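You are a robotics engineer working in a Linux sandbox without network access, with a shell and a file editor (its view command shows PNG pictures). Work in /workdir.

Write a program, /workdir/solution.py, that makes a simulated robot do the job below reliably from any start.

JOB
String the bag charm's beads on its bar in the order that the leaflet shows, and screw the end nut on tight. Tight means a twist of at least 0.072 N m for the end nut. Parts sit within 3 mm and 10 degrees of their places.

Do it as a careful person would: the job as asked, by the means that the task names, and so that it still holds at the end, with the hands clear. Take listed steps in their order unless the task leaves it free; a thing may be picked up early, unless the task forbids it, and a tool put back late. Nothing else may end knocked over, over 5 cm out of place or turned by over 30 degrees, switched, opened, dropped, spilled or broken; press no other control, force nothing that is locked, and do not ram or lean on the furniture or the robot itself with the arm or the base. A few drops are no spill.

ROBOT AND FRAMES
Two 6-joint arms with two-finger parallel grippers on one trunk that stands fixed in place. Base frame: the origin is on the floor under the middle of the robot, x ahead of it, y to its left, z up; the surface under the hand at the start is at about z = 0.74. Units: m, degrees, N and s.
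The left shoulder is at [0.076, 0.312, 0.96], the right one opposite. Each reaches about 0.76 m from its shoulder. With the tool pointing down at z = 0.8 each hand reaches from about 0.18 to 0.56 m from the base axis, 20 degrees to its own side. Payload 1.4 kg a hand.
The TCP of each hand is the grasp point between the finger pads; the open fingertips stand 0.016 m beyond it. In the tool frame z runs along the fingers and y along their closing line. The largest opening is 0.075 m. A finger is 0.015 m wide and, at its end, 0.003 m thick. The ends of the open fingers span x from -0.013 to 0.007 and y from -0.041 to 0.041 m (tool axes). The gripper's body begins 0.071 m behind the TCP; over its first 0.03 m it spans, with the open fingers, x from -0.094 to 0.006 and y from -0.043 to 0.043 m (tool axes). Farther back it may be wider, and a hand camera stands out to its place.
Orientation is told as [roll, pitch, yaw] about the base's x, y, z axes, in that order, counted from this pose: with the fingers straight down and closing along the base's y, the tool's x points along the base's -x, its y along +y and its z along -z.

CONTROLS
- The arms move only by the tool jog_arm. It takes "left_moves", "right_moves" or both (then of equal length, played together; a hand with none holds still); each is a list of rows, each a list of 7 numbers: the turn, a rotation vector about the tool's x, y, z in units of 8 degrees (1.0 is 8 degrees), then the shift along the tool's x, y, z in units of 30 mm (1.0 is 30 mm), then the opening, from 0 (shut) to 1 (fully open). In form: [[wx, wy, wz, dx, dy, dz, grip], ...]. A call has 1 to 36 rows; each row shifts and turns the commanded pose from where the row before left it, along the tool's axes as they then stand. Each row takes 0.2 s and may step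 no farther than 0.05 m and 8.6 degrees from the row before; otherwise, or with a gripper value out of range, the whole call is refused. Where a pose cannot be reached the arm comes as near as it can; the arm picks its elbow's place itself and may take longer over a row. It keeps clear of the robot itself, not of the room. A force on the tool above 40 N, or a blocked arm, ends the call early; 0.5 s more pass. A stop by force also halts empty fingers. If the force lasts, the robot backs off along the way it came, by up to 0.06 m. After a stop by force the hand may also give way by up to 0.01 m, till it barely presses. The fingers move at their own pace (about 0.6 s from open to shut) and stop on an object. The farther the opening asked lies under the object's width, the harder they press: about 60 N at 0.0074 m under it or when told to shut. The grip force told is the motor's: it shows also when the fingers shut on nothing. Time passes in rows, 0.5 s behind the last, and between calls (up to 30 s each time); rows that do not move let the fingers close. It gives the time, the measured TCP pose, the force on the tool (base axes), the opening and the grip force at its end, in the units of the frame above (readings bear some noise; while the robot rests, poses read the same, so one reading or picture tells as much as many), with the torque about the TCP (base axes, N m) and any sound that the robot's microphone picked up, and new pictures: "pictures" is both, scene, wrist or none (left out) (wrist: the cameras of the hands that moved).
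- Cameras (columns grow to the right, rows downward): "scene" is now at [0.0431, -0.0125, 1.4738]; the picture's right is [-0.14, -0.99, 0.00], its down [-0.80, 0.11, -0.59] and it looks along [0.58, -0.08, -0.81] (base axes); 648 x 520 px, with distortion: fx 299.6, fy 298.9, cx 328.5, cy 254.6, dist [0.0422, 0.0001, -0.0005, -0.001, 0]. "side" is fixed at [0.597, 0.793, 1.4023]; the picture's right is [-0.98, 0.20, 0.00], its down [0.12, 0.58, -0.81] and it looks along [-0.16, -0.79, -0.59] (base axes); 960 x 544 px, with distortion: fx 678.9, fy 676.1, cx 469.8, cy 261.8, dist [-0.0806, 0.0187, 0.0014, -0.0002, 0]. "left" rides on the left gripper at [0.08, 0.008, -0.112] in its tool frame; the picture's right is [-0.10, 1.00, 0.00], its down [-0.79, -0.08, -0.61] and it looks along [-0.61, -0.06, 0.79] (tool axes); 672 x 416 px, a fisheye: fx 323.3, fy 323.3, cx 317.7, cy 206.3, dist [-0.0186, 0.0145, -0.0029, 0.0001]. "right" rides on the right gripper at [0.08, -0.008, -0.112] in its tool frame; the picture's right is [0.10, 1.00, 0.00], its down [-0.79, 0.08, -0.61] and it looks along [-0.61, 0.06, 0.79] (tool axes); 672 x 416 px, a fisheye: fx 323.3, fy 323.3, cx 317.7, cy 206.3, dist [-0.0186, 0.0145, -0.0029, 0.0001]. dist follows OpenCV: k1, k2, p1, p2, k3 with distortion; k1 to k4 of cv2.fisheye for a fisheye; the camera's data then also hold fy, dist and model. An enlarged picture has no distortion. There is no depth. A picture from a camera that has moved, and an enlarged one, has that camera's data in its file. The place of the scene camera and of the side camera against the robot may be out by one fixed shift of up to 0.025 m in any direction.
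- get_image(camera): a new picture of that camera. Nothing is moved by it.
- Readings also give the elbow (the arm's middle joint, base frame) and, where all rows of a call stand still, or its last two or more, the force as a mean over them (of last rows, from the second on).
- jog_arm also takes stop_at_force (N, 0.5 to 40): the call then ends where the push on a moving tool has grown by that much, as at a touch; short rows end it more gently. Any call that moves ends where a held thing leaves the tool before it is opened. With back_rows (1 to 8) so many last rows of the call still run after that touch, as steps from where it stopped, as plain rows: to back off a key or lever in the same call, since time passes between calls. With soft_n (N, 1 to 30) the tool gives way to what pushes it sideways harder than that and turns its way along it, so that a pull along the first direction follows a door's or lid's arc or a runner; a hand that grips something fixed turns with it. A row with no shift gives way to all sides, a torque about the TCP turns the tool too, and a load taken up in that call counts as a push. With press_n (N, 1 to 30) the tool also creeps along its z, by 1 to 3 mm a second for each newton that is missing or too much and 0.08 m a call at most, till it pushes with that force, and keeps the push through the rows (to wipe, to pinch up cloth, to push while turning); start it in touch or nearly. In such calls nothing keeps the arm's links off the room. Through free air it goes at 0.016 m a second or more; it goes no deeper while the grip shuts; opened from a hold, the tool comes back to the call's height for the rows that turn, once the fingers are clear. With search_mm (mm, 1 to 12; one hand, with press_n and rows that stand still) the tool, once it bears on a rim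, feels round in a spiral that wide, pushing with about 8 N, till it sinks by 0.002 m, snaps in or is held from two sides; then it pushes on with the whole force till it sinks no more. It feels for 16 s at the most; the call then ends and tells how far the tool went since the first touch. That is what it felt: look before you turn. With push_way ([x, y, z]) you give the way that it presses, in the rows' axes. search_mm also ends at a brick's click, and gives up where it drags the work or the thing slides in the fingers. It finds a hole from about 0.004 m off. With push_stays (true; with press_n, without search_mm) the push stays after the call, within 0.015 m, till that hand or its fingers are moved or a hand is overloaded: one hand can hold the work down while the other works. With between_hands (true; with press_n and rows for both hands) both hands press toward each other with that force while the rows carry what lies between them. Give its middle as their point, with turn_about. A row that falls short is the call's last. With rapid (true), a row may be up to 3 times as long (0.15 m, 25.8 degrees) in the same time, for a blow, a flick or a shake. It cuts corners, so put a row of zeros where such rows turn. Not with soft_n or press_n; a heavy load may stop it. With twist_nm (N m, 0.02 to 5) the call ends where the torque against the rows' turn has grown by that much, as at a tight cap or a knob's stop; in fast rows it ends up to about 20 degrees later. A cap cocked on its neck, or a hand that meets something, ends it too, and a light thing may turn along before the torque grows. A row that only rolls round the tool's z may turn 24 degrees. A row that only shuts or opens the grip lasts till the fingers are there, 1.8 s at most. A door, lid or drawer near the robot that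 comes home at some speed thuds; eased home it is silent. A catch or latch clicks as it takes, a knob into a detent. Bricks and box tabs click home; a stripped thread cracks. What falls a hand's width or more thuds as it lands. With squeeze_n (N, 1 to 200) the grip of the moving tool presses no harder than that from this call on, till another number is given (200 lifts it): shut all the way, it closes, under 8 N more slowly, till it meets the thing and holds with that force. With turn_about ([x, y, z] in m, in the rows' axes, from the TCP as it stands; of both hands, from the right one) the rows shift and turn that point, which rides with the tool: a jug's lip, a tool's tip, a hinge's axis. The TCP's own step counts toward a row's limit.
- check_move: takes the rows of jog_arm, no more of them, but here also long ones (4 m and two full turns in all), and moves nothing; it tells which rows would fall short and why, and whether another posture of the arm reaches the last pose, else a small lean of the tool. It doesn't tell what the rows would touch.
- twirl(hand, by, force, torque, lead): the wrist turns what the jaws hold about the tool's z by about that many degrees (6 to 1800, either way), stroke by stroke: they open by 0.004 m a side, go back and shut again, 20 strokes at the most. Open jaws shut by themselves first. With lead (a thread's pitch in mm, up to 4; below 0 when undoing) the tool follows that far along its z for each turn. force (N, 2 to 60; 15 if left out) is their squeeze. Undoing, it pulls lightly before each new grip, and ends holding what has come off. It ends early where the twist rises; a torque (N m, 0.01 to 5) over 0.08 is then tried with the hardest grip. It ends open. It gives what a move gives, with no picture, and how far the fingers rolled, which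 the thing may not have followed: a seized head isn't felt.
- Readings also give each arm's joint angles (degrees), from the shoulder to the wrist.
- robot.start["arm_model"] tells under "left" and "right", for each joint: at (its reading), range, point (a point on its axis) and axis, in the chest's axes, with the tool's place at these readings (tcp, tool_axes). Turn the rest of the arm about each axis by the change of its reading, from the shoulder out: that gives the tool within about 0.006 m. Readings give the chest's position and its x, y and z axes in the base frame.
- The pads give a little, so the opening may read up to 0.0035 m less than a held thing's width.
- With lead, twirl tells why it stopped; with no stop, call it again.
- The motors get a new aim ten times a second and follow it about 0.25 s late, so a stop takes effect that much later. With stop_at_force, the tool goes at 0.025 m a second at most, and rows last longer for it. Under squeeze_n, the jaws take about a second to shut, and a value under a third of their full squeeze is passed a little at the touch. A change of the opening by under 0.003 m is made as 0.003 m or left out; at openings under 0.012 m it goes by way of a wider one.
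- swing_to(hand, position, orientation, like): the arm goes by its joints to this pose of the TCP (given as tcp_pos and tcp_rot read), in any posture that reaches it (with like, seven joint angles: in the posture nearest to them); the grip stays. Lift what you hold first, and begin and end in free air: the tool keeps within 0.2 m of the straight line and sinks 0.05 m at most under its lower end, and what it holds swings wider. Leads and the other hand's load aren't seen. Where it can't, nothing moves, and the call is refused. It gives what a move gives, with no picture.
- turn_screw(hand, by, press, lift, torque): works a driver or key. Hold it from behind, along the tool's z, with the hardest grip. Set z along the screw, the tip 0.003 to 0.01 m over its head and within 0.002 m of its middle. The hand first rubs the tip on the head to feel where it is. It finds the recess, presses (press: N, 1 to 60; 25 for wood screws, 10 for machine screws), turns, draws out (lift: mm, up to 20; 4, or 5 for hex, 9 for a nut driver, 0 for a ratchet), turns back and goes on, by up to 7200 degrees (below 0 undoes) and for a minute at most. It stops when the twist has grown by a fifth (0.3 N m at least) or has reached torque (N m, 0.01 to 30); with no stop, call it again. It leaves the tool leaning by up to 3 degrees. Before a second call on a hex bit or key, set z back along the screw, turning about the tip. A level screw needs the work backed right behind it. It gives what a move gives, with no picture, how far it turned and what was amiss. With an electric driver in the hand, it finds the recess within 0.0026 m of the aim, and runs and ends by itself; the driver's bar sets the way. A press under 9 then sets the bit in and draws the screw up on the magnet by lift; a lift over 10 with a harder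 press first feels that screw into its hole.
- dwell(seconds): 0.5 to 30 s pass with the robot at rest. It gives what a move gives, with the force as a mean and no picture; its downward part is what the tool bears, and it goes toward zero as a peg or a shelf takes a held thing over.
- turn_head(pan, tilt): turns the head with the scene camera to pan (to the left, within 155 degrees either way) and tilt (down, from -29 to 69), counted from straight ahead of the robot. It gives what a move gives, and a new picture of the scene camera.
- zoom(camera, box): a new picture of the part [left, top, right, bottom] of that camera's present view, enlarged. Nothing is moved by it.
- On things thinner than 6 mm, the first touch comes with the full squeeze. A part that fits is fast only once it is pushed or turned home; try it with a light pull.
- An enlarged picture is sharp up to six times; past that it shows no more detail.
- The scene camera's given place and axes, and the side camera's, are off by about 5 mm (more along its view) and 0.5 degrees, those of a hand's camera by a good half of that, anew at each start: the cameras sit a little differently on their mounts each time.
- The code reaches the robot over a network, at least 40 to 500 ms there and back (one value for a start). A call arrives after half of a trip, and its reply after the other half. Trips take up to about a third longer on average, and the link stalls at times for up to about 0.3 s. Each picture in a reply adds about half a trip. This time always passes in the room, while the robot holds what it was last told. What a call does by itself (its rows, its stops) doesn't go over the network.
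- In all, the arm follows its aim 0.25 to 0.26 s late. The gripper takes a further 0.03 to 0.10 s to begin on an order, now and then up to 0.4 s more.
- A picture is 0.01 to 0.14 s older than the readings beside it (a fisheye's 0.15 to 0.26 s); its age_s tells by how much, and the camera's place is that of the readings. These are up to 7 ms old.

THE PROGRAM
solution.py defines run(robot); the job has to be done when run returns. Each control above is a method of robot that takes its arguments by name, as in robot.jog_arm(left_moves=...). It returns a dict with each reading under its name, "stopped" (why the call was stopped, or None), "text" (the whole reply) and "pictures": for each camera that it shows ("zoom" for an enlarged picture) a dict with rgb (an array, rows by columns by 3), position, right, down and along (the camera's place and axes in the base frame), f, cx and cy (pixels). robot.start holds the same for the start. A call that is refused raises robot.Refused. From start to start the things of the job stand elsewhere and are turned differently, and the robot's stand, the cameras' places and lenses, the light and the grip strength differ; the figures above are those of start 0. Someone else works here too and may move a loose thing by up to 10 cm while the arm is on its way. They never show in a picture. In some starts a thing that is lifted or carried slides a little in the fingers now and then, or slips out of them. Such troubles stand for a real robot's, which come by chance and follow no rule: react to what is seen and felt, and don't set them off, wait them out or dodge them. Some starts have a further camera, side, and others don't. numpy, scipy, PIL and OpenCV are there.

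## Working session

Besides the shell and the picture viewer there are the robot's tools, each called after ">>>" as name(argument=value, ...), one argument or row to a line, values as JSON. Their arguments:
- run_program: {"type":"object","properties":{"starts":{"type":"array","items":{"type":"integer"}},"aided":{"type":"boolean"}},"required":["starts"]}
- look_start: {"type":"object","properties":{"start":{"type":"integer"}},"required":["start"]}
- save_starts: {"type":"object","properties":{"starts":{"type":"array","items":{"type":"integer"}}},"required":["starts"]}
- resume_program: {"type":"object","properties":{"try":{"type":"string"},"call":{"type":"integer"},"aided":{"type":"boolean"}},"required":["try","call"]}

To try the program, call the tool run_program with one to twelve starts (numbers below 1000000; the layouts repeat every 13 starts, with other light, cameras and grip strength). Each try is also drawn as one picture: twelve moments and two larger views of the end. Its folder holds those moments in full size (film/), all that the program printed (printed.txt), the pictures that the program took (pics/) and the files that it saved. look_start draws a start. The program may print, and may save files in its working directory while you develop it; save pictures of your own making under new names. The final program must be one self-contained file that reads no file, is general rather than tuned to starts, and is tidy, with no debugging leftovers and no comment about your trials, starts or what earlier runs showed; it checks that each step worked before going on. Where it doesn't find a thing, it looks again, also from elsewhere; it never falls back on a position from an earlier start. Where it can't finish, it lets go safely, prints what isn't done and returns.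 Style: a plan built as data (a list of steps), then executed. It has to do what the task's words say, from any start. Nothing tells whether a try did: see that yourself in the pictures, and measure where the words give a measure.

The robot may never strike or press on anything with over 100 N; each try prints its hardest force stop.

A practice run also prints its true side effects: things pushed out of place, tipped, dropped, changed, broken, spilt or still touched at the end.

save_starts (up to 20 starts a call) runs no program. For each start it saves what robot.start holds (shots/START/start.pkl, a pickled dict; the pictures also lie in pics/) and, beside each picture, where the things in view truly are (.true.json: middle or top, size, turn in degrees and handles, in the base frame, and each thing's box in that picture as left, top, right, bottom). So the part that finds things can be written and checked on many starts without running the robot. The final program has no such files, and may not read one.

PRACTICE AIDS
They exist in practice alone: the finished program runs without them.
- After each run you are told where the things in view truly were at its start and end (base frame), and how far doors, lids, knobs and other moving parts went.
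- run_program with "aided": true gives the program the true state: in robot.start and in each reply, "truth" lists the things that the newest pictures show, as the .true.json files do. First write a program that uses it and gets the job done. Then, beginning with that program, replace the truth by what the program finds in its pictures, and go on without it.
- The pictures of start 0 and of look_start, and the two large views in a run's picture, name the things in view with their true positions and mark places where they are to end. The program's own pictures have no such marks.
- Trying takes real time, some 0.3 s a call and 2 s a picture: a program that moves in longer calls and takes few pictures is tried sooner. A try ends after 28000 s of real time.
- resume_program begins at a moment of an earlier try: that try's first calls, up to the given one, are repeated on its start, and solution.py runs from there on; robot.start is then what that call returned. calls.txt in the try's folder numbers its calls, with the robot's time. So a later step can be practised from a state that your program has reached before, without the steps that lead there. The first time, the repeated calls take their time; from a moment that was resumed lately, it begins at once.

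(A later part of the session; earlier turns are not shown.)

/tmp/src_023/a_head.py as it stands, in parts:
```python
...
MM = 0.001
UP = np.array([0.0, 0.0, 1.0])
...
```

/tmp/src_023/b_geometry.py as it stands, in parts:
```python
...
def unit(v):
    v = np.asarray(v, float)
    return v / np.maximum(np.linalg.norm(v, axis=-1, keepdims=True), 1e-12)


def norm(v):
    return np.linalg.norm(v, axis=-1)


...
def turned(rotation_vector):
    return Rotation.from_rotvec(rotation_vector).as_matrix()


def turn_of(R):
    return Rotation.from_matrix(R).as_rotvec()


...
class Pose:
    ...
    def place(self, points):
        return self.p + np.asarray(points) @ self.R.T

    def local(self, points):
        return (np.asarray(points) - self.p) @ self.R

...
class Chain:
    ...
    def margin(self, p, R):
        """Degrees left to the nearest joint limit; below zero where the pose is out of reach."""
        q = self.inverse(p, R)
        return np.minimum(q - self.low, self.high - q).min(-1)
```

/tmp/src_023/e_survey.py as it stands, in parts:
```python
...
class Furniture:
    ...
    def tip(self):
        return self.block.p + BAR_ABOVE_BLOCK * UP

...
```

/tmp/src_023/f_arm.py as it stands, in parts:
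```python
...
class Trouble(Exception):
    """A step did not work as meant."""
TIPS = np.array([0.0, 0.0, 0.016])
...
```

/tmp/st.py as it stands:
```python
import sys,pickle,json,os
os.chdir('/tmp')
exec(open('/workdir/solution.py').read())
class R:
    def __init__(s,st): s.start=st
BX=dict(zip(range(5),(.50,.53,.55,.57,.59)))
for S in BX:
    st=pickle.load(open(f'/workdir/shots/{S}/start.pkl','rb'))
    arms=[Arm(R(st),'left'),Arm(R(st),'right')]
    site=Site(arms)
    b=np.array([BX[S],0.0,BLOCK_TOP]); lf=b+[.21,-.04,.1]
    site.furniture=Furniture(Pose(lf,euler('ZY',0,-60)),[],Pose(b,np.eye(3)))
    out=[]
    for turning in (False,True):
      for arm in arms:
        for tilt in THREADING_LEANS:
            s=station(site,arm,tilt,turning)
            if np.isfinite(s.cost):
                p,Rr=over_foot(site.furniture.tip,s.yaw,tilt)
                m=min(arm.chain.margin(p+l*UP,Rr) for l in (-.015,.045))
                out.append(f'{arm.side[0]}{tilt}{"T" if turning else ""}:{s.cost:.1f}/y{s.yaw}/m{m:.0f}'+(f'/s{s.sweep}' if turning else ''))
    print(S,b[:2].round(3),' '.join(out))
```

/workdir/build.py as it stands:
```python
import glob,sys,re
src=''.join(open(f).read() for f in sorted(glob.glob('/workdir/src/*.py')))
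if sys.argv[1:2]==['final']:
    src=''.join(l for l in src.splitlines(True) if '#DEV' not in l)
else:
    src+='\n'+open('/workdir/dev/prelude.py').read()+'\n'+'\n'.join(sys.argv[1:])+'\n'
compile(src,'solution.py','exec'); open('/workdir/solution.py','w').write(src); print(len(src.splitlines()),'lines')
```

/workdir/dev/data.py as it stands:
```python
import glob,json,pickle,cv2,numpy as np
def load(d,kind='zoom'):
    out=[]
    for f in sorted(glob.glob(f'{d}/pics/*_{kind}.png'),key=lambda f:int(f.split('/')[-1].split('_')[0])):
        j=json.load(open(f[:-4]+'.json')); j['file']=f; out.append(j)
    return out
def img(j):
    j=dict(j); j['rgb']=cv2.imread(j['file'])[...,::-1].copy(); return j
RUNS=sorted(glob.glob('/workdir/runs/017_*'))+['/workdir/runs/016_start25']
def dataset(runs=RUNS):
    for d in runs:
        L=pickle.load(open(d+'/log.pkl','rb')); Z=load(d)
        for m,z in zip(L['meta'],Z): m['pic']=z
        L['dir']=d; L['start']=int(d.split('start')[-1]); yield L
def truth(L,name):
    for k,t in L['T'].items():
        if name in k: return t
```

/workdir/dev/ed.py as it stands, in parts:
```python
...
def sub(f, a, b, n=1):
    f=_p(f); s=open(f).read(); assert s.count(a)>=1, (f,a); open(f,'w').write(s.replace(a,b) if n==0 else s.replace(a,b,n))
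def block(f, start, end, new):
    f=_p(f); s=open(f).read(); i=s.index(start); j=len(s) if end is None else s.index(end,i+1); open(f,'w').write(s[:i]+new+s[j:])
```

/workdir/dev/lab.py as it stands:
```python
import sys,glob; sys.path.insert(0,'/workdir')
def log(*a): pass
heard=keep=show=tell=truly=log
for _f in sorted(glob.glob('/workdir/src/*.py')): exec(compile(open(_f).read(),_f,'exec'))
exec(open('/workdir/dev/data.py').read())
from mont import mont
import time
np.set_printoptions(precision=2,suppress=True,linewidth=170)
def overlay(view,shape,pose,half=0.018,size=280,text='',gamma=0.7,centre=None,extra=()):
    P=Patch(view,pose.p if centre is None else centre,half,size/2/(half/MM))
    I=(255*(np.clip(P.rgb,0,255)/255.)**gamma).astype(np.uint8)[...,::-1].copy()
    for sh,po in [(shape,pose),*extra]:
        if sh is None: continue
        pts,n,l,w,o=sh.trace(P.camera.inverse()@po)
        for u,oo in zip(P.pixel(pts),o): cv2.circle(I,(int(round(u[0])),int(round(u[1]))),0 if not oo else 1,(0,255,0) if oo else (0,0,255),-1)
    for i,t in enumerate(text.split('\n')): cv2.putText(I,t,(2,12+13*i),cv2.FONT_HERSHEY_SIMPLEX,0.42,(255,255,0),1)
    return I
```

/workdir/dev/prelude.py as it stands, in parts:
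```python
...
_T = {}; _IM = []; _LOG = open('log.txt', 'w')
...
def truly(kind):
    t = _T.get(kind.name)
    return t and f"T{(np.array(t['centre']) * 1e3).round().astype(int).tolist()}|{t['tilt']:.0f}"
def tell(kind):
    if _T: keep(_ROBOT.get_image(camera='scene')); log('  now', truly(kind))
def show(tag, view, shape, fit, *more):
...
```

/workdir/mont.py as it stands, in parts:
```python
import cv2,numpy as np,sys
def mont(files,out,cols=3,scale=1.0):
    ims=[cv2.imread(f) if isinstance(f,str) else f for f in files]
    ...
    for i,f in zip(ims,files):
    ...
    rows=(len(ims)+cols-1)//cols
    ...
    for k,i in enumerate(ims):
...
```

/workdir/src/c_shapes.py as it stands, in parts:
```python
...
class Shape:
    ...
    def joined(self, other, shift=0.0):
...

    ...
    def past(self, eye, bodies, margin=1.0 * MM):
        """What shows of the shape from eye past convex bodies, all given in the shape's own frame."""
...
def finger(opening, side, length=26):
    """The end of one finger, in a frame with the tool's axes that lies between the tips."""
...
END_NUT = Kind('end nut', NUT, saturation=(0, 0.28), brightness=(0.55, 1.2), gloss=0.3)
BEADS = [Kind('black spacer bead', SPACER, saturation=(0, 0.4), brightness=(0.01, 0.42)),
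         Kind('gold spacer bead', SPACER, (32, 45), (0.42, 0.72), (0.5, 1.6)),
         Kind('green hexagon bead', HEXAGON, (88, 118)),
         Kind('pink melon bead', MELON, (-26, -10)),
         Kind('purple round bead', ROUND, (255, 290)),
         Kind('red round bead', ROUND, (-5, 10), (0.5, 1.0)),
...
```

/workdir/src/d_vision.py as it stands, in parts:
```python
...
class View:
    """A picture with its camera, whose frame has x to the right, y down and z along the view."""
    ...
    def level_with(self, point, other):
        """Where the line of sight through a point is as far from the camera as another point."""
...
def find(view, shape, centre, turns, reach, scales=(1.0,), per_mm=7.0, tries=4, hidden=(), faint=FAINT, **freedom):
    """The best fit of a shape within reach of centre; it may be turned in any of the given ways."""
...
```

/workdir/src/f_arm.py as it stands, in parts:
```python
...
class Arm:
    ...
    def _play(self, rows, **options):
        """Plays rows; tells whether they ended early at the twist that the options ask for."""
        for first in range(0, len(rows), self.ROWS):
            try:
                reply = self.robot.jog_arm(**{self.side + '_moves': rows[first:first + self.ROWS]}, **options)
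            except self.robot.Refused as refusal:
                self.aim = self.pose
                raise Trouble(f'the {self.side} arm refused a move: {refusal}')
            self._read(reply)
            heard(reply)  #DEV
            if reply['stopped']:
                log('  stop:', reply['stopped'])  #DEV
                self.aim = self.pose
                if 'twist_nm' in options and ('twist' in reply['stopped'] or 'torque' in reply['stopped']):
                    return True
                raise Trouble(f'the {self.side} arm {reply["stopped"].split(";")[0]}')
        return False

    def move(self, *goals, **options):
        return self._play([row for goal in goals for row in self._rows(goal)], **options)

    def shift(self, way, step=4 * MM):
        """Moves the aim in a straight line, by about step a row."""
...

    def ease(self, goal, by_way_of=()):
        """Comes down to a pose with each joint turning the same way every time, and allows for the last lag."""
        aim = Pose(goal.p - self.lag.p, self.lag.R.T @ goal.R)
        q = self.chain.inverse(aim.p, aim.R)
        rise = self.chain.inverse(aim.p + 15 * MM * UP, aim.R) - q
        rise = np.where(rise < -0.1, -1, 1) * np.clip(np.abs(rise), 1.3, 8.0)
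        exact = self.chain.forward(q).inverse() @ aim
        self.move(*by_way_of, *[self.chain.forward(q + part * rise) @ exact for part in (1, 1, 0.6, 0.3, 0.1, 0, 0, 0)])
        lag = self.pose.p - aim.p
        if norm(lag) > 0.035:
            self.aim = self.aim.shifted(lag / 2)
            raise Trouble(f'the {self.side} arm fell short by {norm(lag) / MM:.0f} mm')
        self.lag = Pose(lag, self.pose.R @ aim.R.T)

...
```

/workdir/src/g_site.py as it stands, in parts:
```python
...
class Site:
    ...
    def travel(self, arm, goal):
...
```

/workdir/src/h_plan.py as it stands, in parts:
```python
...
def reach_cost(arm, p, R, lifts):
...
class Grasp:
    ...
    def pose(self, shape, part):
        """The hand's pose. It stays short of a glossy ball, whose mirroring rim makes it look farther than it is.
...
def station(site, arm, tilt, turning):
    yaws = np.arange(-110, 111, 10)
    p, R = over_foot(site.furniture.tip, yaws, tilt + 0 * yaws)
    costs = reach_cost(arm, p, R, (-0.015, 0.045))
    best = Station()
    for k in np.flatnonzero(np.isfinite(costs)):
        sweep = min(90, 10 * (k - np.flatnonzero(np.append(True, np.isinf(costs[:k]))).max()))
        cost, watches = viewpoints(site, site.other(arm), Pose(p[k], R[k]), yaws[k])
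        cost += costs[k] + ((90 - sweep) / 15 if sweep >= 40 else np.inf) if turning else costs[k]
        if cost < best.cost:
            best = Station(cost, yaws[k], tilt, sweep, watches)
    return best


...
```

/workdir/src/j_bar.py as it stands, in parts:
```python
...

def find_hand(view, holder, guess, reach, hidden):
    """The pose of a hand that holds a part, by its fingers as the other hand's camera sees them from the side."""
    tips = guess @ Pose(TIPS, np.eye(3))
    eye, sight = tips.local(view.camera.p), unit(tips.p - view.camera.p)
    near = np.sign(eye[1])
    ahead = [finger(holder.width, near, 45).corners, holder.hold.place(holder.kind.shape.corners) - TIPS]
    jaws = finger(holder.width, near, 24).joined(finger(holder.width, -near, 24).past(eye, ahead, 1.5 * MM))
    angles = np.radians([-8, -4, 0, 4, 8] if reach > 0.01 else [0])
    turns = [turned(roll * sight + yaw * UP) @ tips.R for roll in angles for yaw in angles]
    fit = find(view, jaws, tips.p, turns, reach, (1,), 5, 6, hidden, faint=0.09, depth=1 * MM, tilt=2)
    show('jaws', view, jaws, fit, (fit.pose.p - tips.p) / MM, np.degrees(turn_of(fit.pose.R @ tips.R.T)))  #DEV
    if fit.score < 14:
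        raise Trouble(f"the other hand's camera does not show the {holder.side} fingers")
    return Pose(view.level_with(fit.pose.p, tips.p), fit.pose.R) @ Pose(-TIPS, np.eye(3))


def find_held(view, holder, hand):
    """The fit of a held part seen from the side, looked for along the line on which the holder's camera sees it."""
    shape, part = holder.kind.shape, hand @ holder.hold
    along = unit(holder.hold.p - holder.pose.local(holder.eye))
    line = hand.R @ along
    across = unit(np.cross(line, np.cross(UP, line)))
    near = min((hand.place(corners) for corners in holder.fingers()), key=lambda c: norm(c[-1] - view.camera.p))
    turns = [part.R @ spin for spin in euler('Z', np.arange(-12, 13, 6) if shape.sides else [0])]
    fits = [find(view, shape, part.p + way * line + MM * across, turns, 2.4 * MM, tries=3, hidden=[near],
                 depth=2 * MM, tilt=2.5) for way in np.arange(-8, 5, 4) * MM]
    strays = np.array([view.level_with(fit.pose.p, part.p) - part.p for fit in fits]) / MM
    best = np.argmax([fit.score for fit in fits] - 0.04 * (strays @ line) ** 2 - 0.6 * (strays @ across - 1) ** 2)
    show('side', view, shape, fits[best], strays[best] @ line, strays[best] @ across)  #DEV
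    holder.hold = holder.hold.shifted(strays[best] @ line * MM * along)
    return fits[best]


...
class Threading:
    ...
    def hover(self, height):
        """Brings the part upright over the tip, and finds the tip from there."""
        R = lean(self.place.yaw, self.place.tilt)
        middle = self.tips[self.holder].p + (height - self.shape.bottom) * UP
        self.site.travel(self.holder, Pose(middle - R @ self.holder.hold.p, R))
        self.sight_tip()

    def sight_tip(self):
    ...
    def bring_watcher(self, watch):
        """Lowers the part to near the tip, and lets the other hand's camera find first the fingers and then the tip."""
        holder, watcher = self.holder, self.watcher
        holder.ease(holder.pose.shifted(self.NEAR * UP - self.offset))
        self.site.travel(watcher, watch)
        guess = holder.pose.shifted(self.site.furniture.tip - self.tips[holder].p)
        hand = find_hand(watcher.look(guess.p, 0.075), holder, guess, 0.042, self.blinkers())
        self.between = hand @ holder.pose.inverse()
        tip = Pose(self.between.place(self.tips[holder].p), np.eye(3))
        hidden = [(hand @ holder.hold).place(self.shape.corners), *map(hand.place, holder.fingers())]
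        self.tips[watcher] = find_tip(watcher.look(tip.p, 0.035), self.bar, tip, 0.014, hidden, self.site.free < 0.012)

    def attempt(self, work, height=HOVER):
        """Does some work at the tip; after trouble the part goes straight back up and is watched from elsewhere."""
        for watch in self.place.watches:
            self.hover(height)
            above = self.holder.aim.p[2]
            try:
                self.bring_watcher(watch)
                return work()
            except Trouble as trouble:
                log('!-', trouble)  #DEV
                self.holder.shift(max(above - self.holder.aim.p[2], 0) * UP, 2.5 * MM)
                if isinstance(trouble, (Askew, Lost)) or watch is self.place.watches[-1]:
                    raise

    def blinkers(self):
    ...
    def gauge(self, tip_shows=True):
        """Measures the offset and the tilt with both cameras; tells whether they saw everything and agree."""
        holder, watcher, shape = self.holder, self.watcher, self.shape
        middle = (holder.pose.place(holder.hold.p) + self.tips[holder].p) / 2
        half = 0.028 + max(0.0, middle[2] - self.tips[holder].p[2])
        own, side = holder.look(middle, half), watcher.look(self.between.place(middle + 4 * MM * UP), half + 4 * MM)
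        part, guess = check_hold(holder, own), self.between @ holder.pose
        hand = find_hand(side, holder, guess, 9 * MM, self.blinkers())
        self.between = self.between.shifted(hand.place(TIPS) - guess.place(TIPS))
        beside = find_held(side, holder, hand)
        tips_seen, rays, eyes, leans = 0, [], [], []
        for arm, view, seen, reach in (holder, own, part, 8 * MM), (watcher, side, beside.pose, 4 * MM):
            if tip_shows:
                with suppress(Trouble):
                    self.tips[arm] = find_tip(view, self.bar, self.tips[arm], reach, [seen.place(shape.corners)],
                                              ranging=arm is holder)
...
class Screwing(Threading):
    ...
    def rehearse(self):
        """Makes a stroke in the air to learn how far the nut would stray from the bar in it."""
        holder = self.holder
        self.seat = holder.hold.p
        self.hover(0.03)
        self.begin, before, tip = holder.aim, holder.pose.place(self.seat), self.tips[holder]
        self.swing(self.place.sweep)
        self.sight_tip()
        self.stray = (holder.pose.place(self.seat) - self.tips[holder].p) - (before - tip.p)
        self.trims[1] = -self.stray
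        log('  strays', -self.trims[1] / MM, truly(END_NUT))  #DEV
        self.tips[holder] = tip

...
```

View /tmp/m1.png

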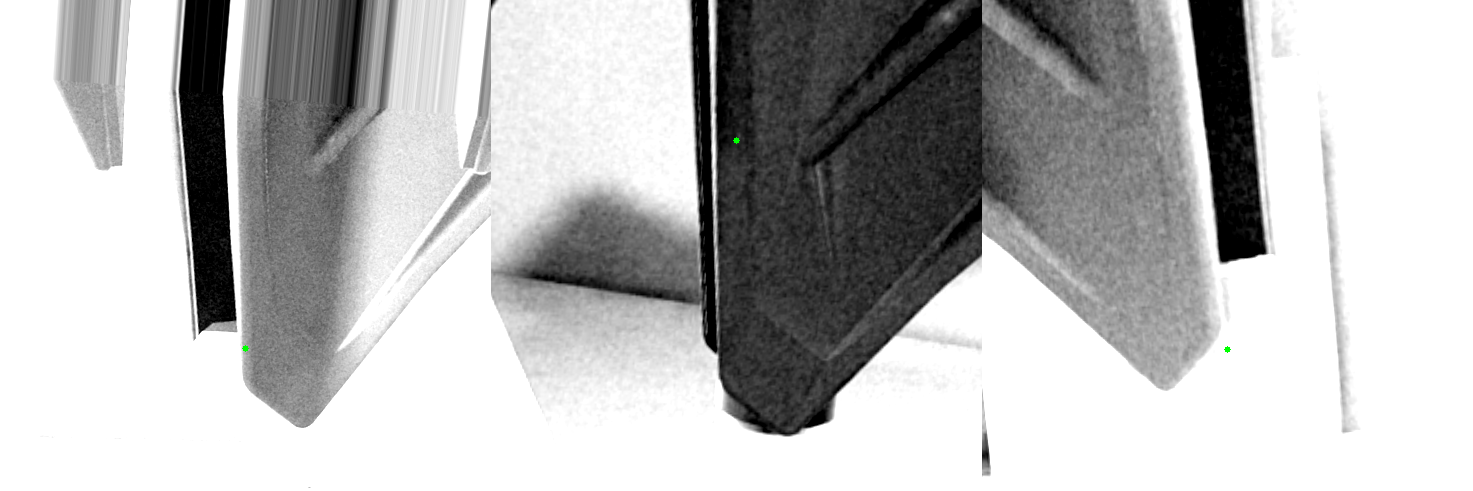

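```bash
cd /workdir && sed -n 1,160p src/c_shapes.py
```

```text
# ------------------------------------------------------------------------------------------------ shapes

class Shape:
    """A body lofted through flat outlines along z, as points on its edges with the two faces that meet at each.

    creases and ribs say how plainly the outlines and the edges between them show (below zero: never);
    rims are further outlines on an end face, each with its crease.
    """

    def __init__(self, outlines, creases, ribs=0.0, rims=(), spacing=1.1 * MM):
        count = outlines.shape[1]
        along, up = np.roll(outlines, -1, 1) - outlines, np.diff(outlines, axis=0)
        walls = unit(np.cross(along[:-1], up))
        faces = np.concatenate([np.tile(-UP, (1, count, 1)), walls, np.tile(UP, (1, count, 1))])
        edges = [(outlines[i], along[i], faces[i], faces[i + 1], crease) for i, crease in enumerate(creases)]
        edges += [(outlines[i], up[i], np.roll(walls[i], 1, 0), walls[i], rib)
                  for i, rib in enumerate(np.broadcast_to(ribs, len(walls)))]
        for rim, crease in rims:
            face = np.tile(UP * np.sign(rim[0, 2] - outlines[..., 2].mean()), (count, 1))
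            edges.append((rim, np.roll(rim, -1, 0) - rim, face, face, crease))
        columns = []
        for begin, step, first, second, crease in edges:
            pieces = int(np.ceil(norm(step).max() / spacing))
            columns += [(begin + step * (k + 0.5) / pieces, step / pieces, first, second, np.full(count, crease))
                        for k in range(pieces)]
        self.points, self.steps, self.first, self.second, self.crease = map(np.concatenate, zip(*columns))
        self.smooth = (self.first * self.second).sum(1) > 0.96
        self.corners = outlines.reshape(-1, 3)
        self.bottom, self.top = outlines[0, 0, 2], outlines[-1, 0, 2]
        self.radius, self.extent = norm(self.corners[:, :2]).max(), norm(self.corners).max()

    def joined(self, other, shift=0.0):
        both = copy(self)
        for name in 'points', 'corners', 'steps', 'first', 'second', 'crease', 'smooth':
            more = getattr(other, name) + shift if name in ('points', 'corners') else getattr(other, name)
            setattr(both, name, np.concatenate([getattr(self, name), more]))
        both.extent = max(self.extent, other.extent)
        return both

    def only(self, showing):
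        part = copy(self)
        part.crease = np.where(showing, self.crease, -1)
        return part

    def bare(self):
        """The same shape showing nothing but its outline."""
        plain = copy(self)
        plain.crease = np.minimum(self.crease, 0)
        return plain

    def past(self, eye, bodies, margin=1.0 * MM):
        """What shows of the shape from eye past convex bodies, all given in the shape's own frame."""
        rest = self
        for corners in bodies:
            planes = ConvexHull(corners).equations
            inside = self.points @ planes[:, :3].T + planes[:, 3] - margin
            rate = (eye - self.points) @ planes[:, :3].T
            crossing = -inside / np.where(np.abs(rate) < 1e-12, 1e-12, rate)
            enters, leaves = np.where(rate < 0, crossing, 0).max(1), np.where(rate >= 0, crossing, 1).min(1)
            rest = rest.only(enters >= leaves)
        return rest

    def trace(self, pose):
        """The edges seen from the origin: points, picture normals, lengths in mm, weights, outline flags."""
        sight = unit(pose.local(np.zeros(3)) - self.points)
        first, second = (self.first * sight).sum(1), (self.second * sight).sum(1)
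        outline = (first > 0) != (second > 0)
        weight = np.where(outline, 1.0, self.crease * np.clip(np.minimum(first, second) * 6, 0, 1))
        seen = np.flatnonzero((weight > 0) & (self.crease >= 0))
        across = np.cross(self.steps[seen], sight[seen])
        outward = self.first[seen] + self.second[seen]
        facing = np.where(outline[seen] & self.smooth[seen], 0.0, np.sign((across * outward).sum(1) + 1e-12))
        normal = np.where(facing[:, None] == 0, outward, across * facing[:, None])
        points, normal = pose.place(self.points[seen]), normal @ pose.R.T
        return points, unit(normal[:, :2]), norm(across) / MM, weight[seen], outline[seen]

    def depth(self, R):
        """How far the body reaches below its middle when it is turned by R."""
        return -(self.corners @ np.swapaxes(R, -1, -2))[..., 2].min(-1)


class Lathe(Shape):
    """A turned body, from rings and rims given as (radius, height, crease) in mm from the bottom up.

    rests lists the tilts of its axis at which it can lie on a flat top.
    """

    def __init__(self, rings, rims=(), sides=0, ribs=0.0, mirrored=False, rests=(0,)):
        rings, rims = np.array(rings, float), np.array(rims, float).reshape(-1, 3)
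        if mirrored:
            rings = np.vstack([(rings * [1, -1, 1])[rings[:, 1] > 0][::-1], rings])
            rims = np.vstack([rims * [1, -1, 1], rims])
        angles = np.linspace(0, 2 * np.pi, sides or 48, endpoint=False)

        def circle(radius, height, _):
            return np.stack([radius * np.cos(angles), radius * np.sin(angles), height + 0 * angles], -1) * MM

        super().__init__(np.array([circle(*ring) for ring in rings]), rings[:, 2], ribs,
                         [(circle(*rim), rim[2]) for rim in rims])
        self.sides, self.mirrored, self.rests = sides, mirrored, rests
        self.width = 2 * self.radius * np.cos(angles[1] / 2)

    def attitudes(self, tilts, step=12):
        """The ways that it can be turned with its axis at these tilts, leaving out those that look alike."""
        spins = np.arange(0, 360 / self.sides - 1, step) if self.sides else [0]
        found = []
        for tilt in tilts:
            span = 180 if tilt == 90 and self.mirrored else 360
            count = max(1, round(span * np.sin(np.radians(tilt)) / step))
            flat = [180 / self.sides] if self.sides and tilt in self.rests[1:] else spins
            found.append(euler('ZYZ', *grid(np.arange(count) * span / count, [tilt], flat)))
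        return np.concatenate(found)


def rectangle(x0, x1, y0, y1, z):
    return np.array([[x1, y0, z], [x1, y1, z], [x0, y1, z], [x0, y0, z]]) * MM


def loft(rectangles, creases, **more):
    return Shape(np.array([rectangle(*r) for r in rectangles]), creases, **more)


SPACER = Lathe([(8.0, 3.5, 0.7), (6.5, 5.0, 0.7)], [(3.2, 5.0, 0.7), (2.55, 4.3, 0.7)], mirrored=True, rests=(0, 90))
ROUND = Lathe([(9.95, 0, 0), (9.55, 2.8, 0), (8.55, 5.2, 0), (6.9, 7.15, 0), (5.35, 8.45, 0.8)],
              [(3.2, 8.45, 0.7), (2.5, 7.8, 0.7)], mirrored=True, rests=(0, 51, 78))
MELON = Lathe([(13.5, 0, 0), (13.0, 3.4, 0), (11.9, 6.4, 0), (9.8, 8.8, 0), (8.45, 10.55, 0.8)],
              [(3.2, 10.55, 0.7), (2.45, 9.95, 0.7)], sides=10, ribs=0.15, mirrored=True, rests=(0, 55, 79))
HEXAGON = Lathe([(10.5, 5.55, 0.6), (8.45, 7.55, 0.6)], [(3.2, 7.55, 0.7), (2.4, 6.95, 0.7)],
                sides=6, ribs=0.6, mirrored=True, rests=(0, 90))
CUBE = Lathe([(11.5, 6.45, 0.5), (10.0, 8.0, 0.5)], [(3.55, 8.0, 0.7), (2.85, 7.4, 0.7)],
             sides=4, ribs=0.7, mirrored=True, rests=(0, 90))
NUT = Lathe([(7.05, -8.55, 0.5), (7.9, -7.85, 0), (8.2, -7.05, 0), (8.2, 1.65, 0), (7.9, 2.45, 0.9), (6.95, 5.85, 0),
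             (3.55, 8.35, 0), (0.1, 8.6, 0)], [(2.9, -8.55, 0.6), (2.2, -7.9, 0.8)], ribs=[0, 0, 0.1, 0, 0, 0, 0],
            rests=(0, 88))
BLOCK = loft([(-40, 40, -50, 50, -32), (-40, 40, -50, 50, 0)], [0, 0.7], ribs=0.3, spacing=3 * MM)
BOARD = loft([(-60, 60, -80, 80, -12), (-60, 60, -80, 80, 0)], [0, 0.7], spacing=4 * MM,
             rims=[(rectangle(-54, 54, -74, 74, 0), 0.7)])
LEAFLET = loft([(-148.5, 148.5, -210, 210, -3), (-148.5, 148.5, -210, 210, 0)], [0, 0], spacing=8 * MM)
PINS = np.array([[-28, -50, 0], [-28, 0, 0], [-28, 50, 0], [28, -25, 0], [28, 25, 0]]) * MM


def bar_end(free, bead=None, shown=22):
    """The top of the bar as it shows over the last bead, whose top lies free under the tip."""
    thread = [(2.0, -8.3, 2.5), *[(1.95, -6.9 + 1.4 * k, 1.3) for k in range(4)], (1.9, -1.9, 0), (0.9, 0, 1.0)]
    end = Lathe([(2.0, -min(free / MM, shown), -1)] + [ring for ring in thread if ring[1] > 1 - free / MM])
    if bead and not bead.sides and free < shown * MM:
        end = end.joined(bead, -(free + bead.top) * UP)
        end = end.only(end.points[:, 2] > -shown * MM)
    end.extent = shown * MM
    return end


def finger(opening, side, length=26):
    """The end of one finger, in a frame with the tool's axes that lies between the tips."""
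    inner = opening / 2 / MM
    return loft([(-4.8 - 0.76 * length, 7, *sorted([side * inner, side * (inner + 2.85 + 0.172 * length)]), -length),
                 (-4.8, 7, *sorted([side * inner, side * (inner + 2.85)]), -0.3)], [-1, 0], spacing=0.6 * MM)
```

```bash
cd /workdir && cat > dev/jaws.py <<'E'
exec(open('/workdir/dev/lab.py').read())
import re,types
from multiprocessing import Pool
KINDS={k.name:k for k in BEADS+[END_NUT]}
def cases(pat='024'):
    for d in sorted(glob.glob(f'/workdir/runs/{pat}_*')):
        M=pickle.load(open(d+'/meta.pkl','rb')); Z=load(d); L=open(d+'/log.txt').read().split('\n'); w=.016; hp=None
        for i,l in enumerate(L):
            m=re.match(r'\s+(\d+) hold \S+ \[([^\]]*)\] \[[^\]]*\] (\S+)',l)
            if m: w=float(m[3])*MM; hp=np.array(m[2].split(),float)*MM
            m=re.match(r'\s+(\d+) jaws (-?\d+)/(\S+) \[([^\]]*)\] \[([^\]]*)\]',l)
            if m:
                k=int(m[1]); e=M[k]; dp=np.array(m[4].split(),float)*MM; dr=np.radians(np.array(m[5].split(),float))
                yield dict(tag=f"{d.split('start')[1]}@{k}",pic=Z[e['n']],cam=e['cam'],fit=Pose(e['p'],e['R']),tips=Pose(e['p']-dp,turned(-dr)@e['R']),
                           first=' hold ' not in L[i-1],w=w,hp=hp,job=e['job'],score=e['score'])
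def setup(c):
    kind=KINDS.get(c['job'],END_NUT); tips=c['tips']
    holder=types.SimpleNamespace(width=c['w'],kind=kind,hold=Pose(c['hp'],tips.R.T),side='x')
    return View(img(c['pic']),Pose(*c['cam'])),holder,tips@Pose(-TIPS,np.eye(3))
def variant(view,holder,guess,reaches,extra,faint=0.09):
    tips = guess @ Pose(TIPS, np.eye(3))
    eye, sight = tips.local(view.camera.p), unit(tips.p - view.camera.p)
    near = np.sign(eye[1])
    ahead = [finger(holder.width, near, 45).corners, holder.hold.place(holder.kind.shape.corners) - TIPS]
    jaws = finger(holder.width, near, 24).joined(finger(holder.width, -near, 24).past(eye, ahead, 1.5 * MM))
    for _ in range(extra): jaws=jaws.joined(finger(holder.width,near,4))
    fits=[]
    for reach in reaches:
        angles = np.radians([-8, -4, 0, 4, 8] if reach > 0.01 else [0])
        turns = [turned(roll * sight + yaw * UP) @ tips.R for roll in angles for yaw in angles]
        fits.append(find(view, jaws, tips.p, turns, reach, (1,), 5, 6, (), faint=faint, depth=1 * MM, tilt=2))
    return fits,jaws
def work(c):
    v,h,g=setup(c); fits,j=variant(v,h,g,(0.042,) if c['first'] else (0.009,),2)
    f=fits[0]; d=norm(v.level_with(f.pose.p,c['fit'].p)-c['fit'].p)/MM
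    im=None
    if d>1.5 or f.score<25:
        im=np.vstack([overlay(v,j,p,0.022,170,t,centre=f.pose.p) for p,t in ((c['fit'],f"{c['tag']} old {c['score']:.0f}"),(f.pose,f'new {f.score:.0f}'))])
    return c['tag'],c['first'],c['score'],f.score,d,im
if __name__=='__main__':
    C=list(cases(sys.argv[1]))
    with Pool(2) as P: R=P.map(work,C,8)
    print(len(R),'moved',np.percentile([r[4] for r in R],[50,90,97]),'score',np.percentile([r[3] for r in R],[0,1,2,10,50]))
    ims=[r[5] for r in R if r[5] is not None]; print(len(ims)); mont(ims[:36],'/tmp/m1.png',9,1)
E
export OMP_NUM_THREADS=1 OPENBLAS_NUM_THREADS=1; time python dev/jaws.py 024
```

```text
724 moved [0.23 1.17 5.27] score [13.53 20.98 25.22 37.44 48.13]
68
real	1m46.489s
user	3m25.507s
sys	0m1.550s
```

View /tmp/m1.png

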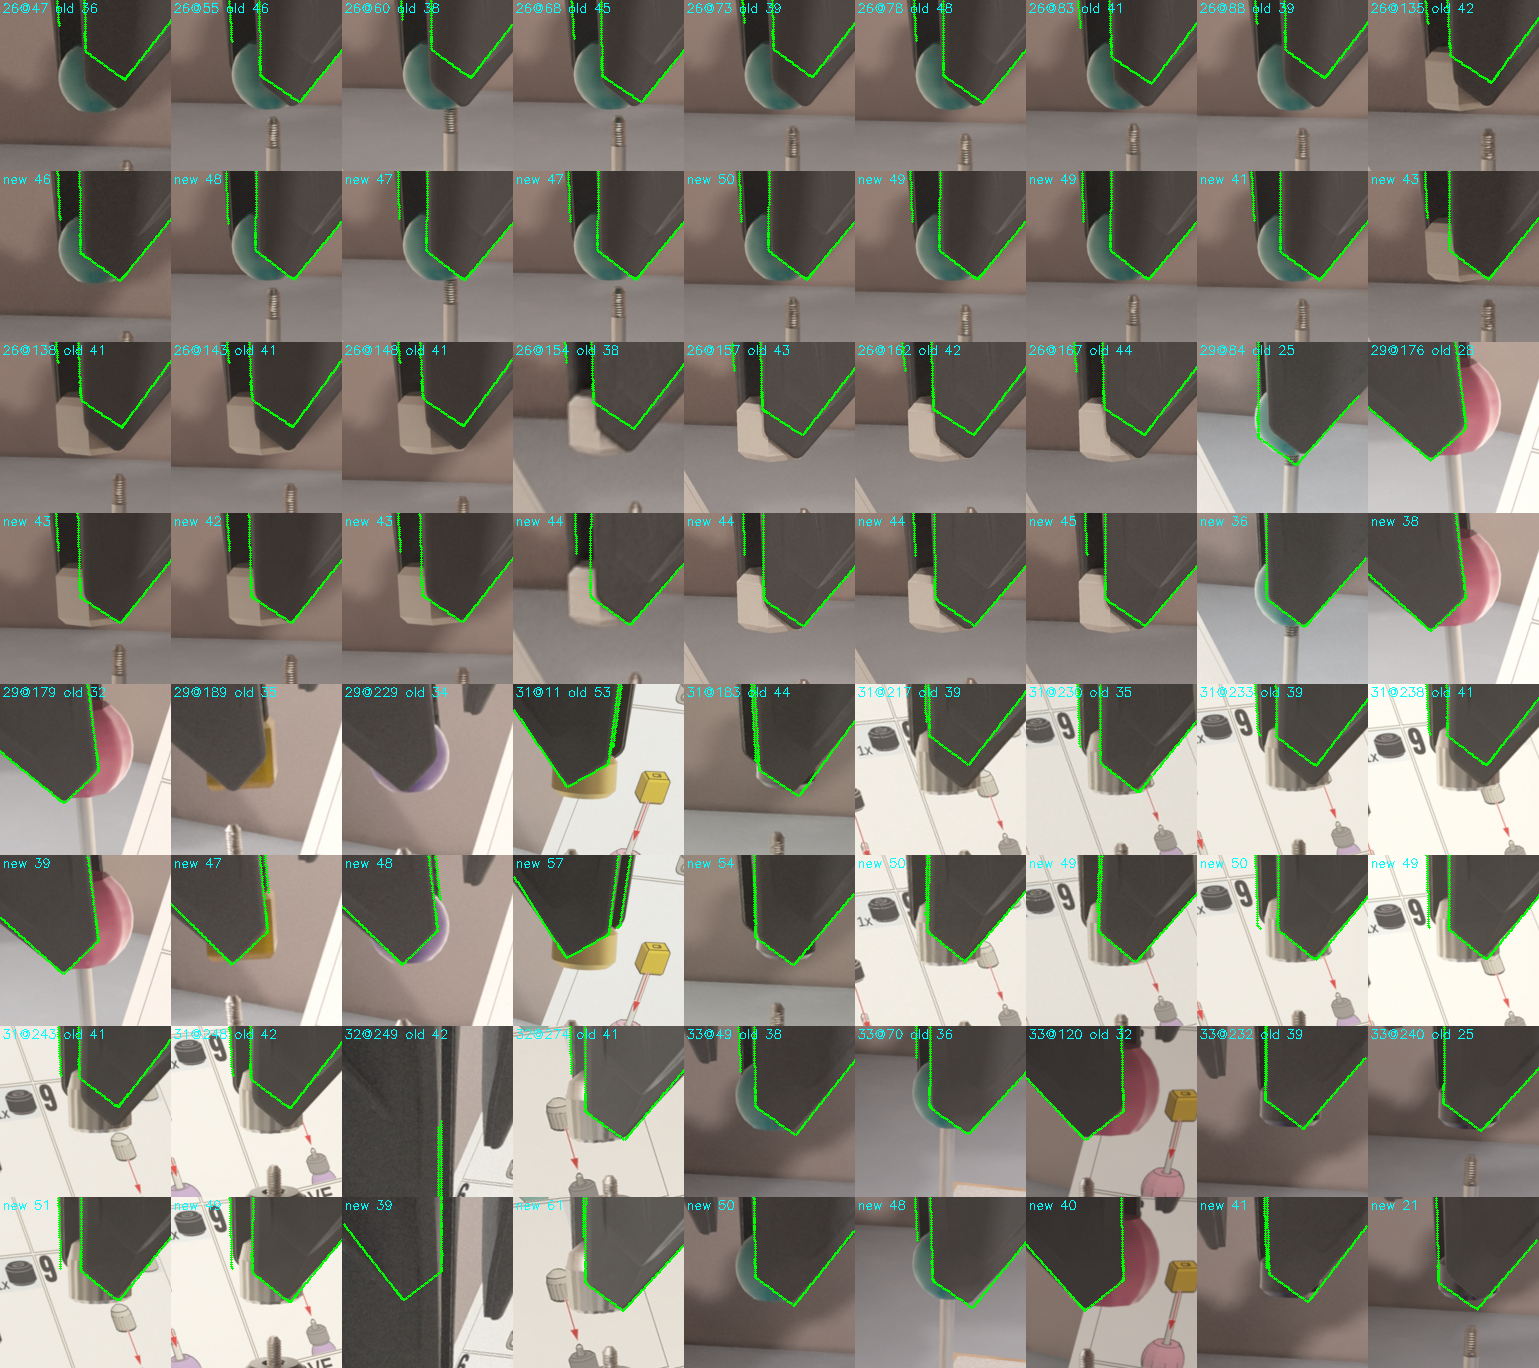

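```bash
cd /workdir && python - <<'E'
s=open('dev/jaws.py').read()
s=s.replace("""(0.042,) if c['first'] else (0.009,),2)
    f=fits[0];""","""(0.022,0.042) if c['first'] else (0.009,0.02),3)
    f=max(fits,key=lambda f:f.score-(norm(f.pose.p-c['tips'].p)/0.009)**2);""").replace("if d>1.5 or f.score<25:","if (d>1.5 and not c['tag'].startswith(('26','29','31'))) or f.score<25:")
open('dev/jaws.py','w').write(s)
E
export OMP_NUM_THREADS=1 OPENBLAS_NUM_THREADS=1; time python dev/jaws.py 024
```

```text
724 moved [0.93 2.58 6.25] score [16.32 25.71 34.78 44.66 58.27]
171
real	2m55.618s
user	5m46.424s
sys	0m1.158s
```

View /tmp/m1.png

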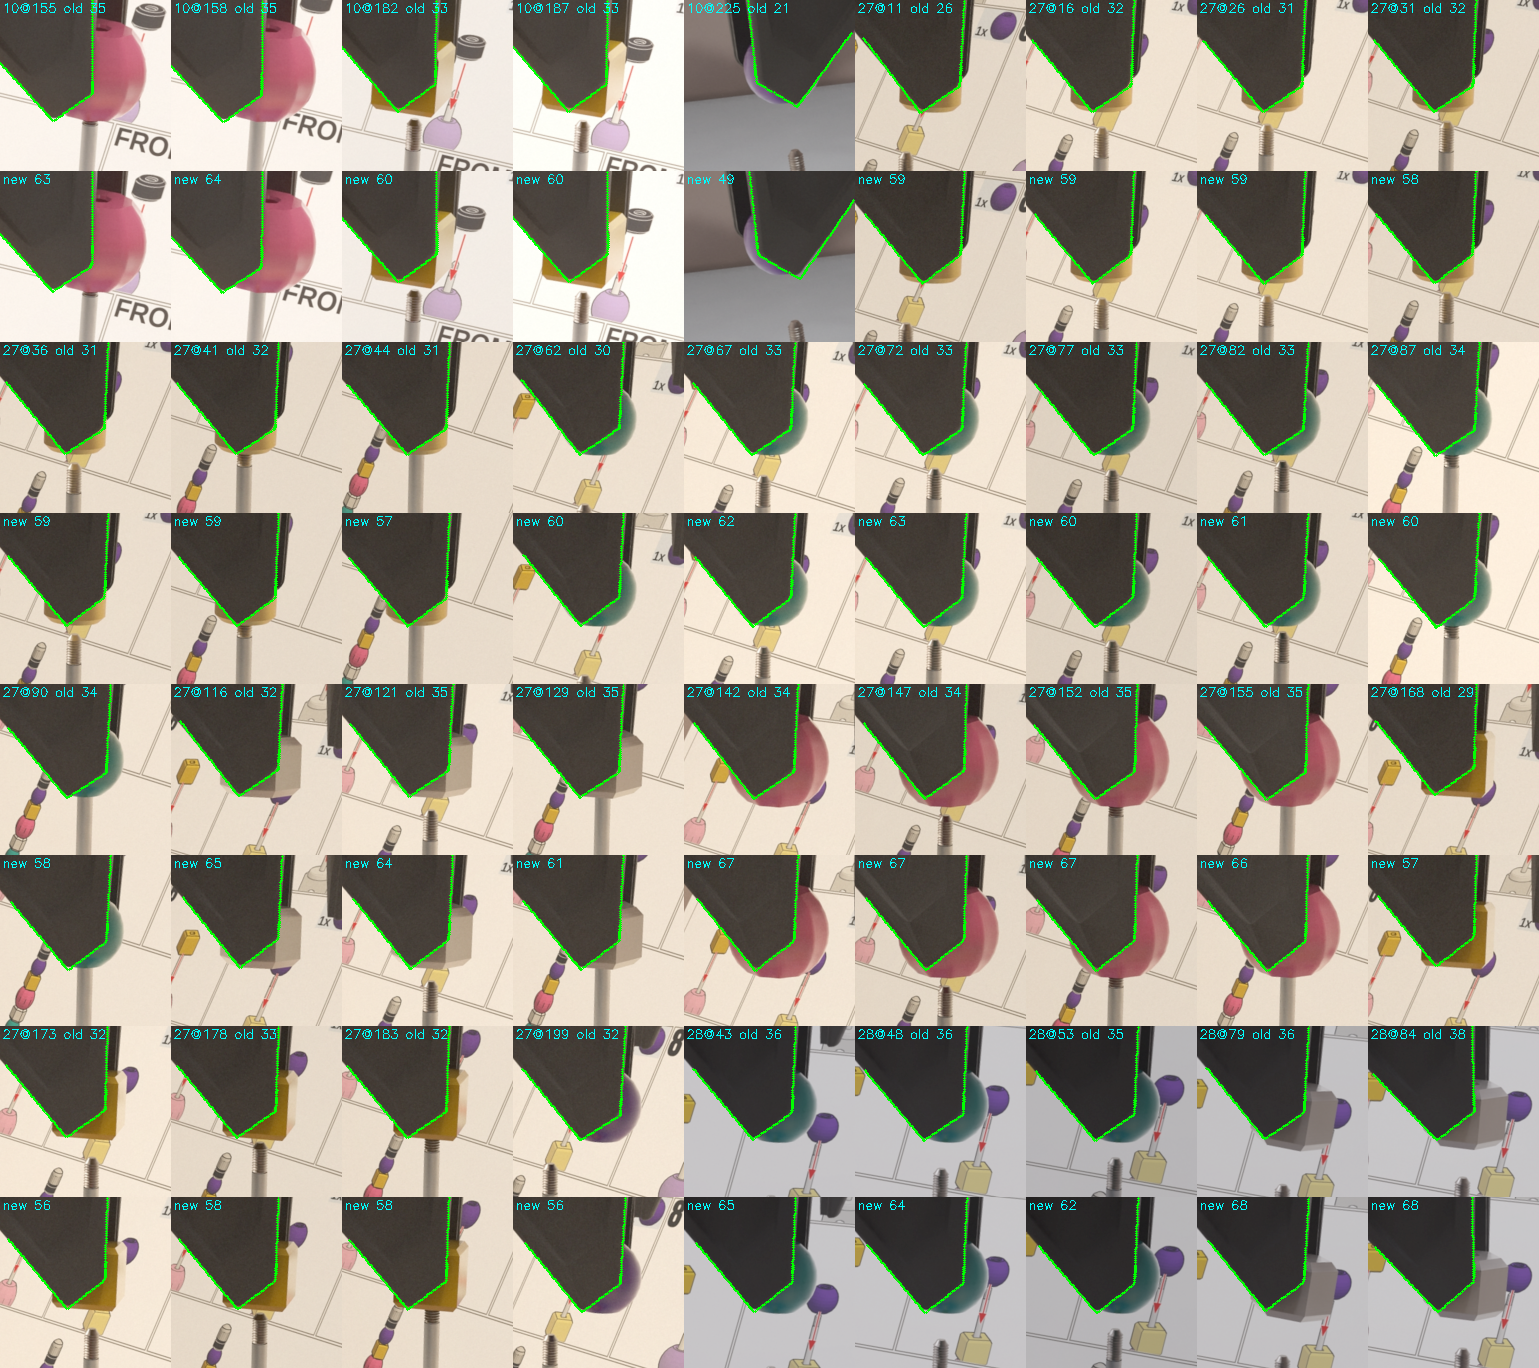

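```bash
cd /workdir && cp -r src /tmp/src_024 && python - <<'E'
exec(open('/workdir/dev/ed.py').read())
block('j_bar','def find_hand(','def find_held(','''def find_hand(view, holder, guess, reaches, hidden):
    """The pose of a hand that holds a part, by its fingers as the other hand's camera sees them from the side.

    The near finger's end counts threefold, as ridges higher up run alongside its long edges.
    """
    tips = guess @ Pose(TIPS, np.eye(3))
    eye, sight = tips.local(view.camera.p), unit(tips.p - view.camera.p)
    near = np.sign(eye[1])
    ahead = [finger(holder.width, near, 45).corners, holder.hold.place(holder.kind.shape.corners) - TIPS]
    end, far = finger(holder.width, near, 4), finger(holder.width, -near, 24).past(eye, ahead, 1.5 * MM)
    jaws, fits = finger(holder.width, near, 24).joined(end).joined(end).joined(far), []
    for reach in reaches:
        angles = np.radians([-8, -4, 0, 4, 8] if reach > 0.01 else [0])
        turns = [turned(roll * sight + yaw * UP) @ tips.R for roll in angles for yaw in angles]
        fits.append(find(view, jaws, tips.p, turns, reach, (1,), 5, 6, hidden, faint=0.09, depth=1 * MM, tilt=2))
        if fits[-1].score > 36:
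            break
    fit = max(fits, key=lambda one: one.score - (norm(one.pose.p - tips.p) / (9 * MM)) ** 2)
    show('jaws', view, jaws, fit, (fit.pose.p - tips.p) / MM, np.degrees(turn_of(fit.pose.R @ tips.R.T)))  #DEV
    if fit.score < 17:
        raise Trouble(f"the other hand's camera does not show the {holder.side} fingers")
    return Pose(view.level_with(fit.pose.p, tips.p), fit.pose.R) @ Pose(-TIPS, np.eye(3))


''')
sub('j_bar','holder, guess, 0.042, self.blinkers())','holder, guess, (0.022, 0.042), self.blinkers())')
sub('j_bar','find_hand(side, holder, guess, 9 * MM, self.blinkers())','find_hand(side, holder, guess, (9 * MM, 0.02), self.blinkers())')
sub('j_bar','''            self.hover(height)
            above = self.holder.aim.p[2]
            try:
                self.bring_watcher(watch)
''','''            self.hover(height)
            above = self.holder.aim.p[2]
            try:
                self.sight_tip()
                self.bring_watcher(watch)
''')
sub('j_bar','''        """Brings the part upright over the tip, and finds the tip from there."""
''','''        """Brings the part upright over the tip."""
''')
sub('j_bar','''        self.site.travel(self.holder, Pose(middle - R @ self.holder.hold.p, R))
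        self.sight_tip()
''','''        self.site.travel(self.holder, Pose(middle - R @ self.holder.hold.p, R))
''')
sub('j_bar','''        self.hover(0.03)
''','''        self.hover(0.03)
        self.sight_tip()
''')
sub('f_arm','''                raise Trouble(f'the {self.side} arm {reply["stopped"].split(";")[0]}')
''','''                raise Trouble(f'the {self.side} arm {reply["stopped"].split(";")[0]}')
            if 'out of reach' in reply['text']:
                log('  REACH', [l[:200] for l in reply['text'].split('\\n') if 'out of reach' in l], (self.pose.p - self.aim.p - self.lag.p) / MM)  #DEV
                self.aim = self.lagging(self.pose)
                raise Trouble(f'the {self.side} arm cannot reach that far')
''')
sub('f_arm','''    def ease(self, goal, by_way_of=()):
        """Comes down to a pose with each joint turning the same way every time, and allows for the last lag."""
        aim = Pose(goal.p - self.lag.p, self.lag.R.T @ goal.R)
''','''    def lagging(self, pose):
        """The aim that brings the hand to a pose if it lags as it last did."""
        return Pose(pose.p - self.lag.p, self.lag.R.T @ pose.R)

    def ease(self, goal, by_way_of=()):
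        """Comes down to a pose with each joint turning the same way every time."""
        aim = self.lagging(goal)
        if self.chain.margin(aim.p, aim.R) < -8:
            raise Trouble(f'the {self.side} arm cannot reach that far')
''')
sub('h_plan','''    costs = reach_cost(arm, p, R, (-0.015, 0.045))
''','''    farther = p + 8 * MM * unit((p - arm.chain.base) * [1, 1, 0])
    costs = np.maximum(reach_cost(arm, p, R, (-0.015, 0.045)), reach_cost(arm, farther, R, (0,)))
''')
s=open('/workdir/dev/prelude.py').read()
s=s.replace("""log('  now', truly(kind))""","""log('  now', truly(kind), *([f"yaw {_T['end nut']['yaw']:.0f} {_T['black spacer bead']['yaw']:.0f} {_T.get('charm bar', {}).get('yaw', 0):.0f}"] if kind is END_NUT else []))""")
open('/workdir/dev/prelude.py','w').write(s)
E
cat dev/ed.py; python build.py; python /tmp/st.py | cut -c1-330; cat nutlog.py
```

```text
import re
def _p(f): return f if '/' in f else f'/workdir/src/{f}.py'
def sub(f, a, b, n=1):
    f=_p(f); s=open(f).read(); assert s.count(a)>=1, (f,a); open(f,'w').write(s.replace(a,b) if n==0 else s.replace(a,b,n))
def block(f, start, end, new):
    f=_p(f); s=open(f).read(); i=s.index(start); j=len(s) if end is None else s.index(end,i+1); open(f,'w').write(s[:i]+new+s[j:])
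2050 lines
0 [0.5 0. ] l30:1.4/y-60/m23 l35:1.3/y-70/m29 l40:1.3/y-80/m31 l45:1.3/y-90/m27 r30:1.4/y20/m27 r35:1.3/y10/m36 r40:1.3/y10/m46 r45:1.3/y10/m54 l30T:2.7/y-10/m24/s70 l35T:1.7/y0/m30/s90 l40T:1.6/y0/m40/s90 l45T:1.4/y0/m49/s90 r30T:2.6/y70/m17/s80 r35T:1.3/y70/m30/s90 r40T:1.3/y70/m39/s90 r45T:1.3/y60/m54/s90
1 [0.5 0. ] l30:2.6/y-30/m12 l35:1.3/y-50/m25 l40:1.3/y-70/m25 l45:1.3/y-80/m25 r30:2.5/y30/m12 r35:1.3/y10/m23 r40:1.3/y10/m36 r45:1.3/y10/m46 l35T:3.3/y-10/m23/s60 l40T:2.6/y0/m30/s80 l45T:2.1/y10/m31/s90 r35T:3.5/y60/m20/s60 r40T:2.0/y70/m26/s80 r45T:1.3/y70/m36/s90
2 [0.6 0. ] l35:1.8/y-30/m18 l40:1.3/y-60/m23 l45:1.3/y-70/m26 r35:1.8/y30/m18 r40:1.3/y20/m32 r45:1.3/y20/m43 l35T:6.2/y-10/m11/s40 l40T:3.6/y0/m20/s70 l45T:2.5/y10/m23/s90 r35T:5.6/y50/m13/s40 r40T:2.7/y60/m23/s70 r45T:2.0/y70/m26/s80
3 [0.6 0. ] l40:1.3/y-40/m22 l45:1.3/y-60/m25 r40:1.3/y30/m23 r45:1.3/y20/m35 l40T:4.7/y-20/m22/s40 l45T:3.5/y0/m24/s70 r40T:4.5/y50/m18/s50 r45T:2.7/y60/m25/s70
4 [0.6 0. ] l40:2.7/y-30/m10 l45:1.3/y-40/m26 r40:2.6/y30/m10 r45:1.3/y20/m27 l45T:4.5/y-10/m22/s50 r45T:4.1/y50/m21/s50
import sys,glob,re
for s in sys.argv[1:]:
    d=sorted(glob.glob(f'runs/*_start{s}'))[-1]; L=open(d+'/log.txt').read().split('===== nut')[-1].split('\n')
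    print('--',d); row=[]; now=''
    for l in L:
        if 'stroke' in l:
            w=l.split(); row.append(w[2]+('*'+w[4] if w[3]=='True' else ''))
        elif re.search('!!|rehearsed|strays|grasp|put |HEARD|survey|stop:',l):
            if row: print('  T:',' '.join(row)); row=[]
            print(l[:110])
    if row: print('  T:',' '.join(row))
```

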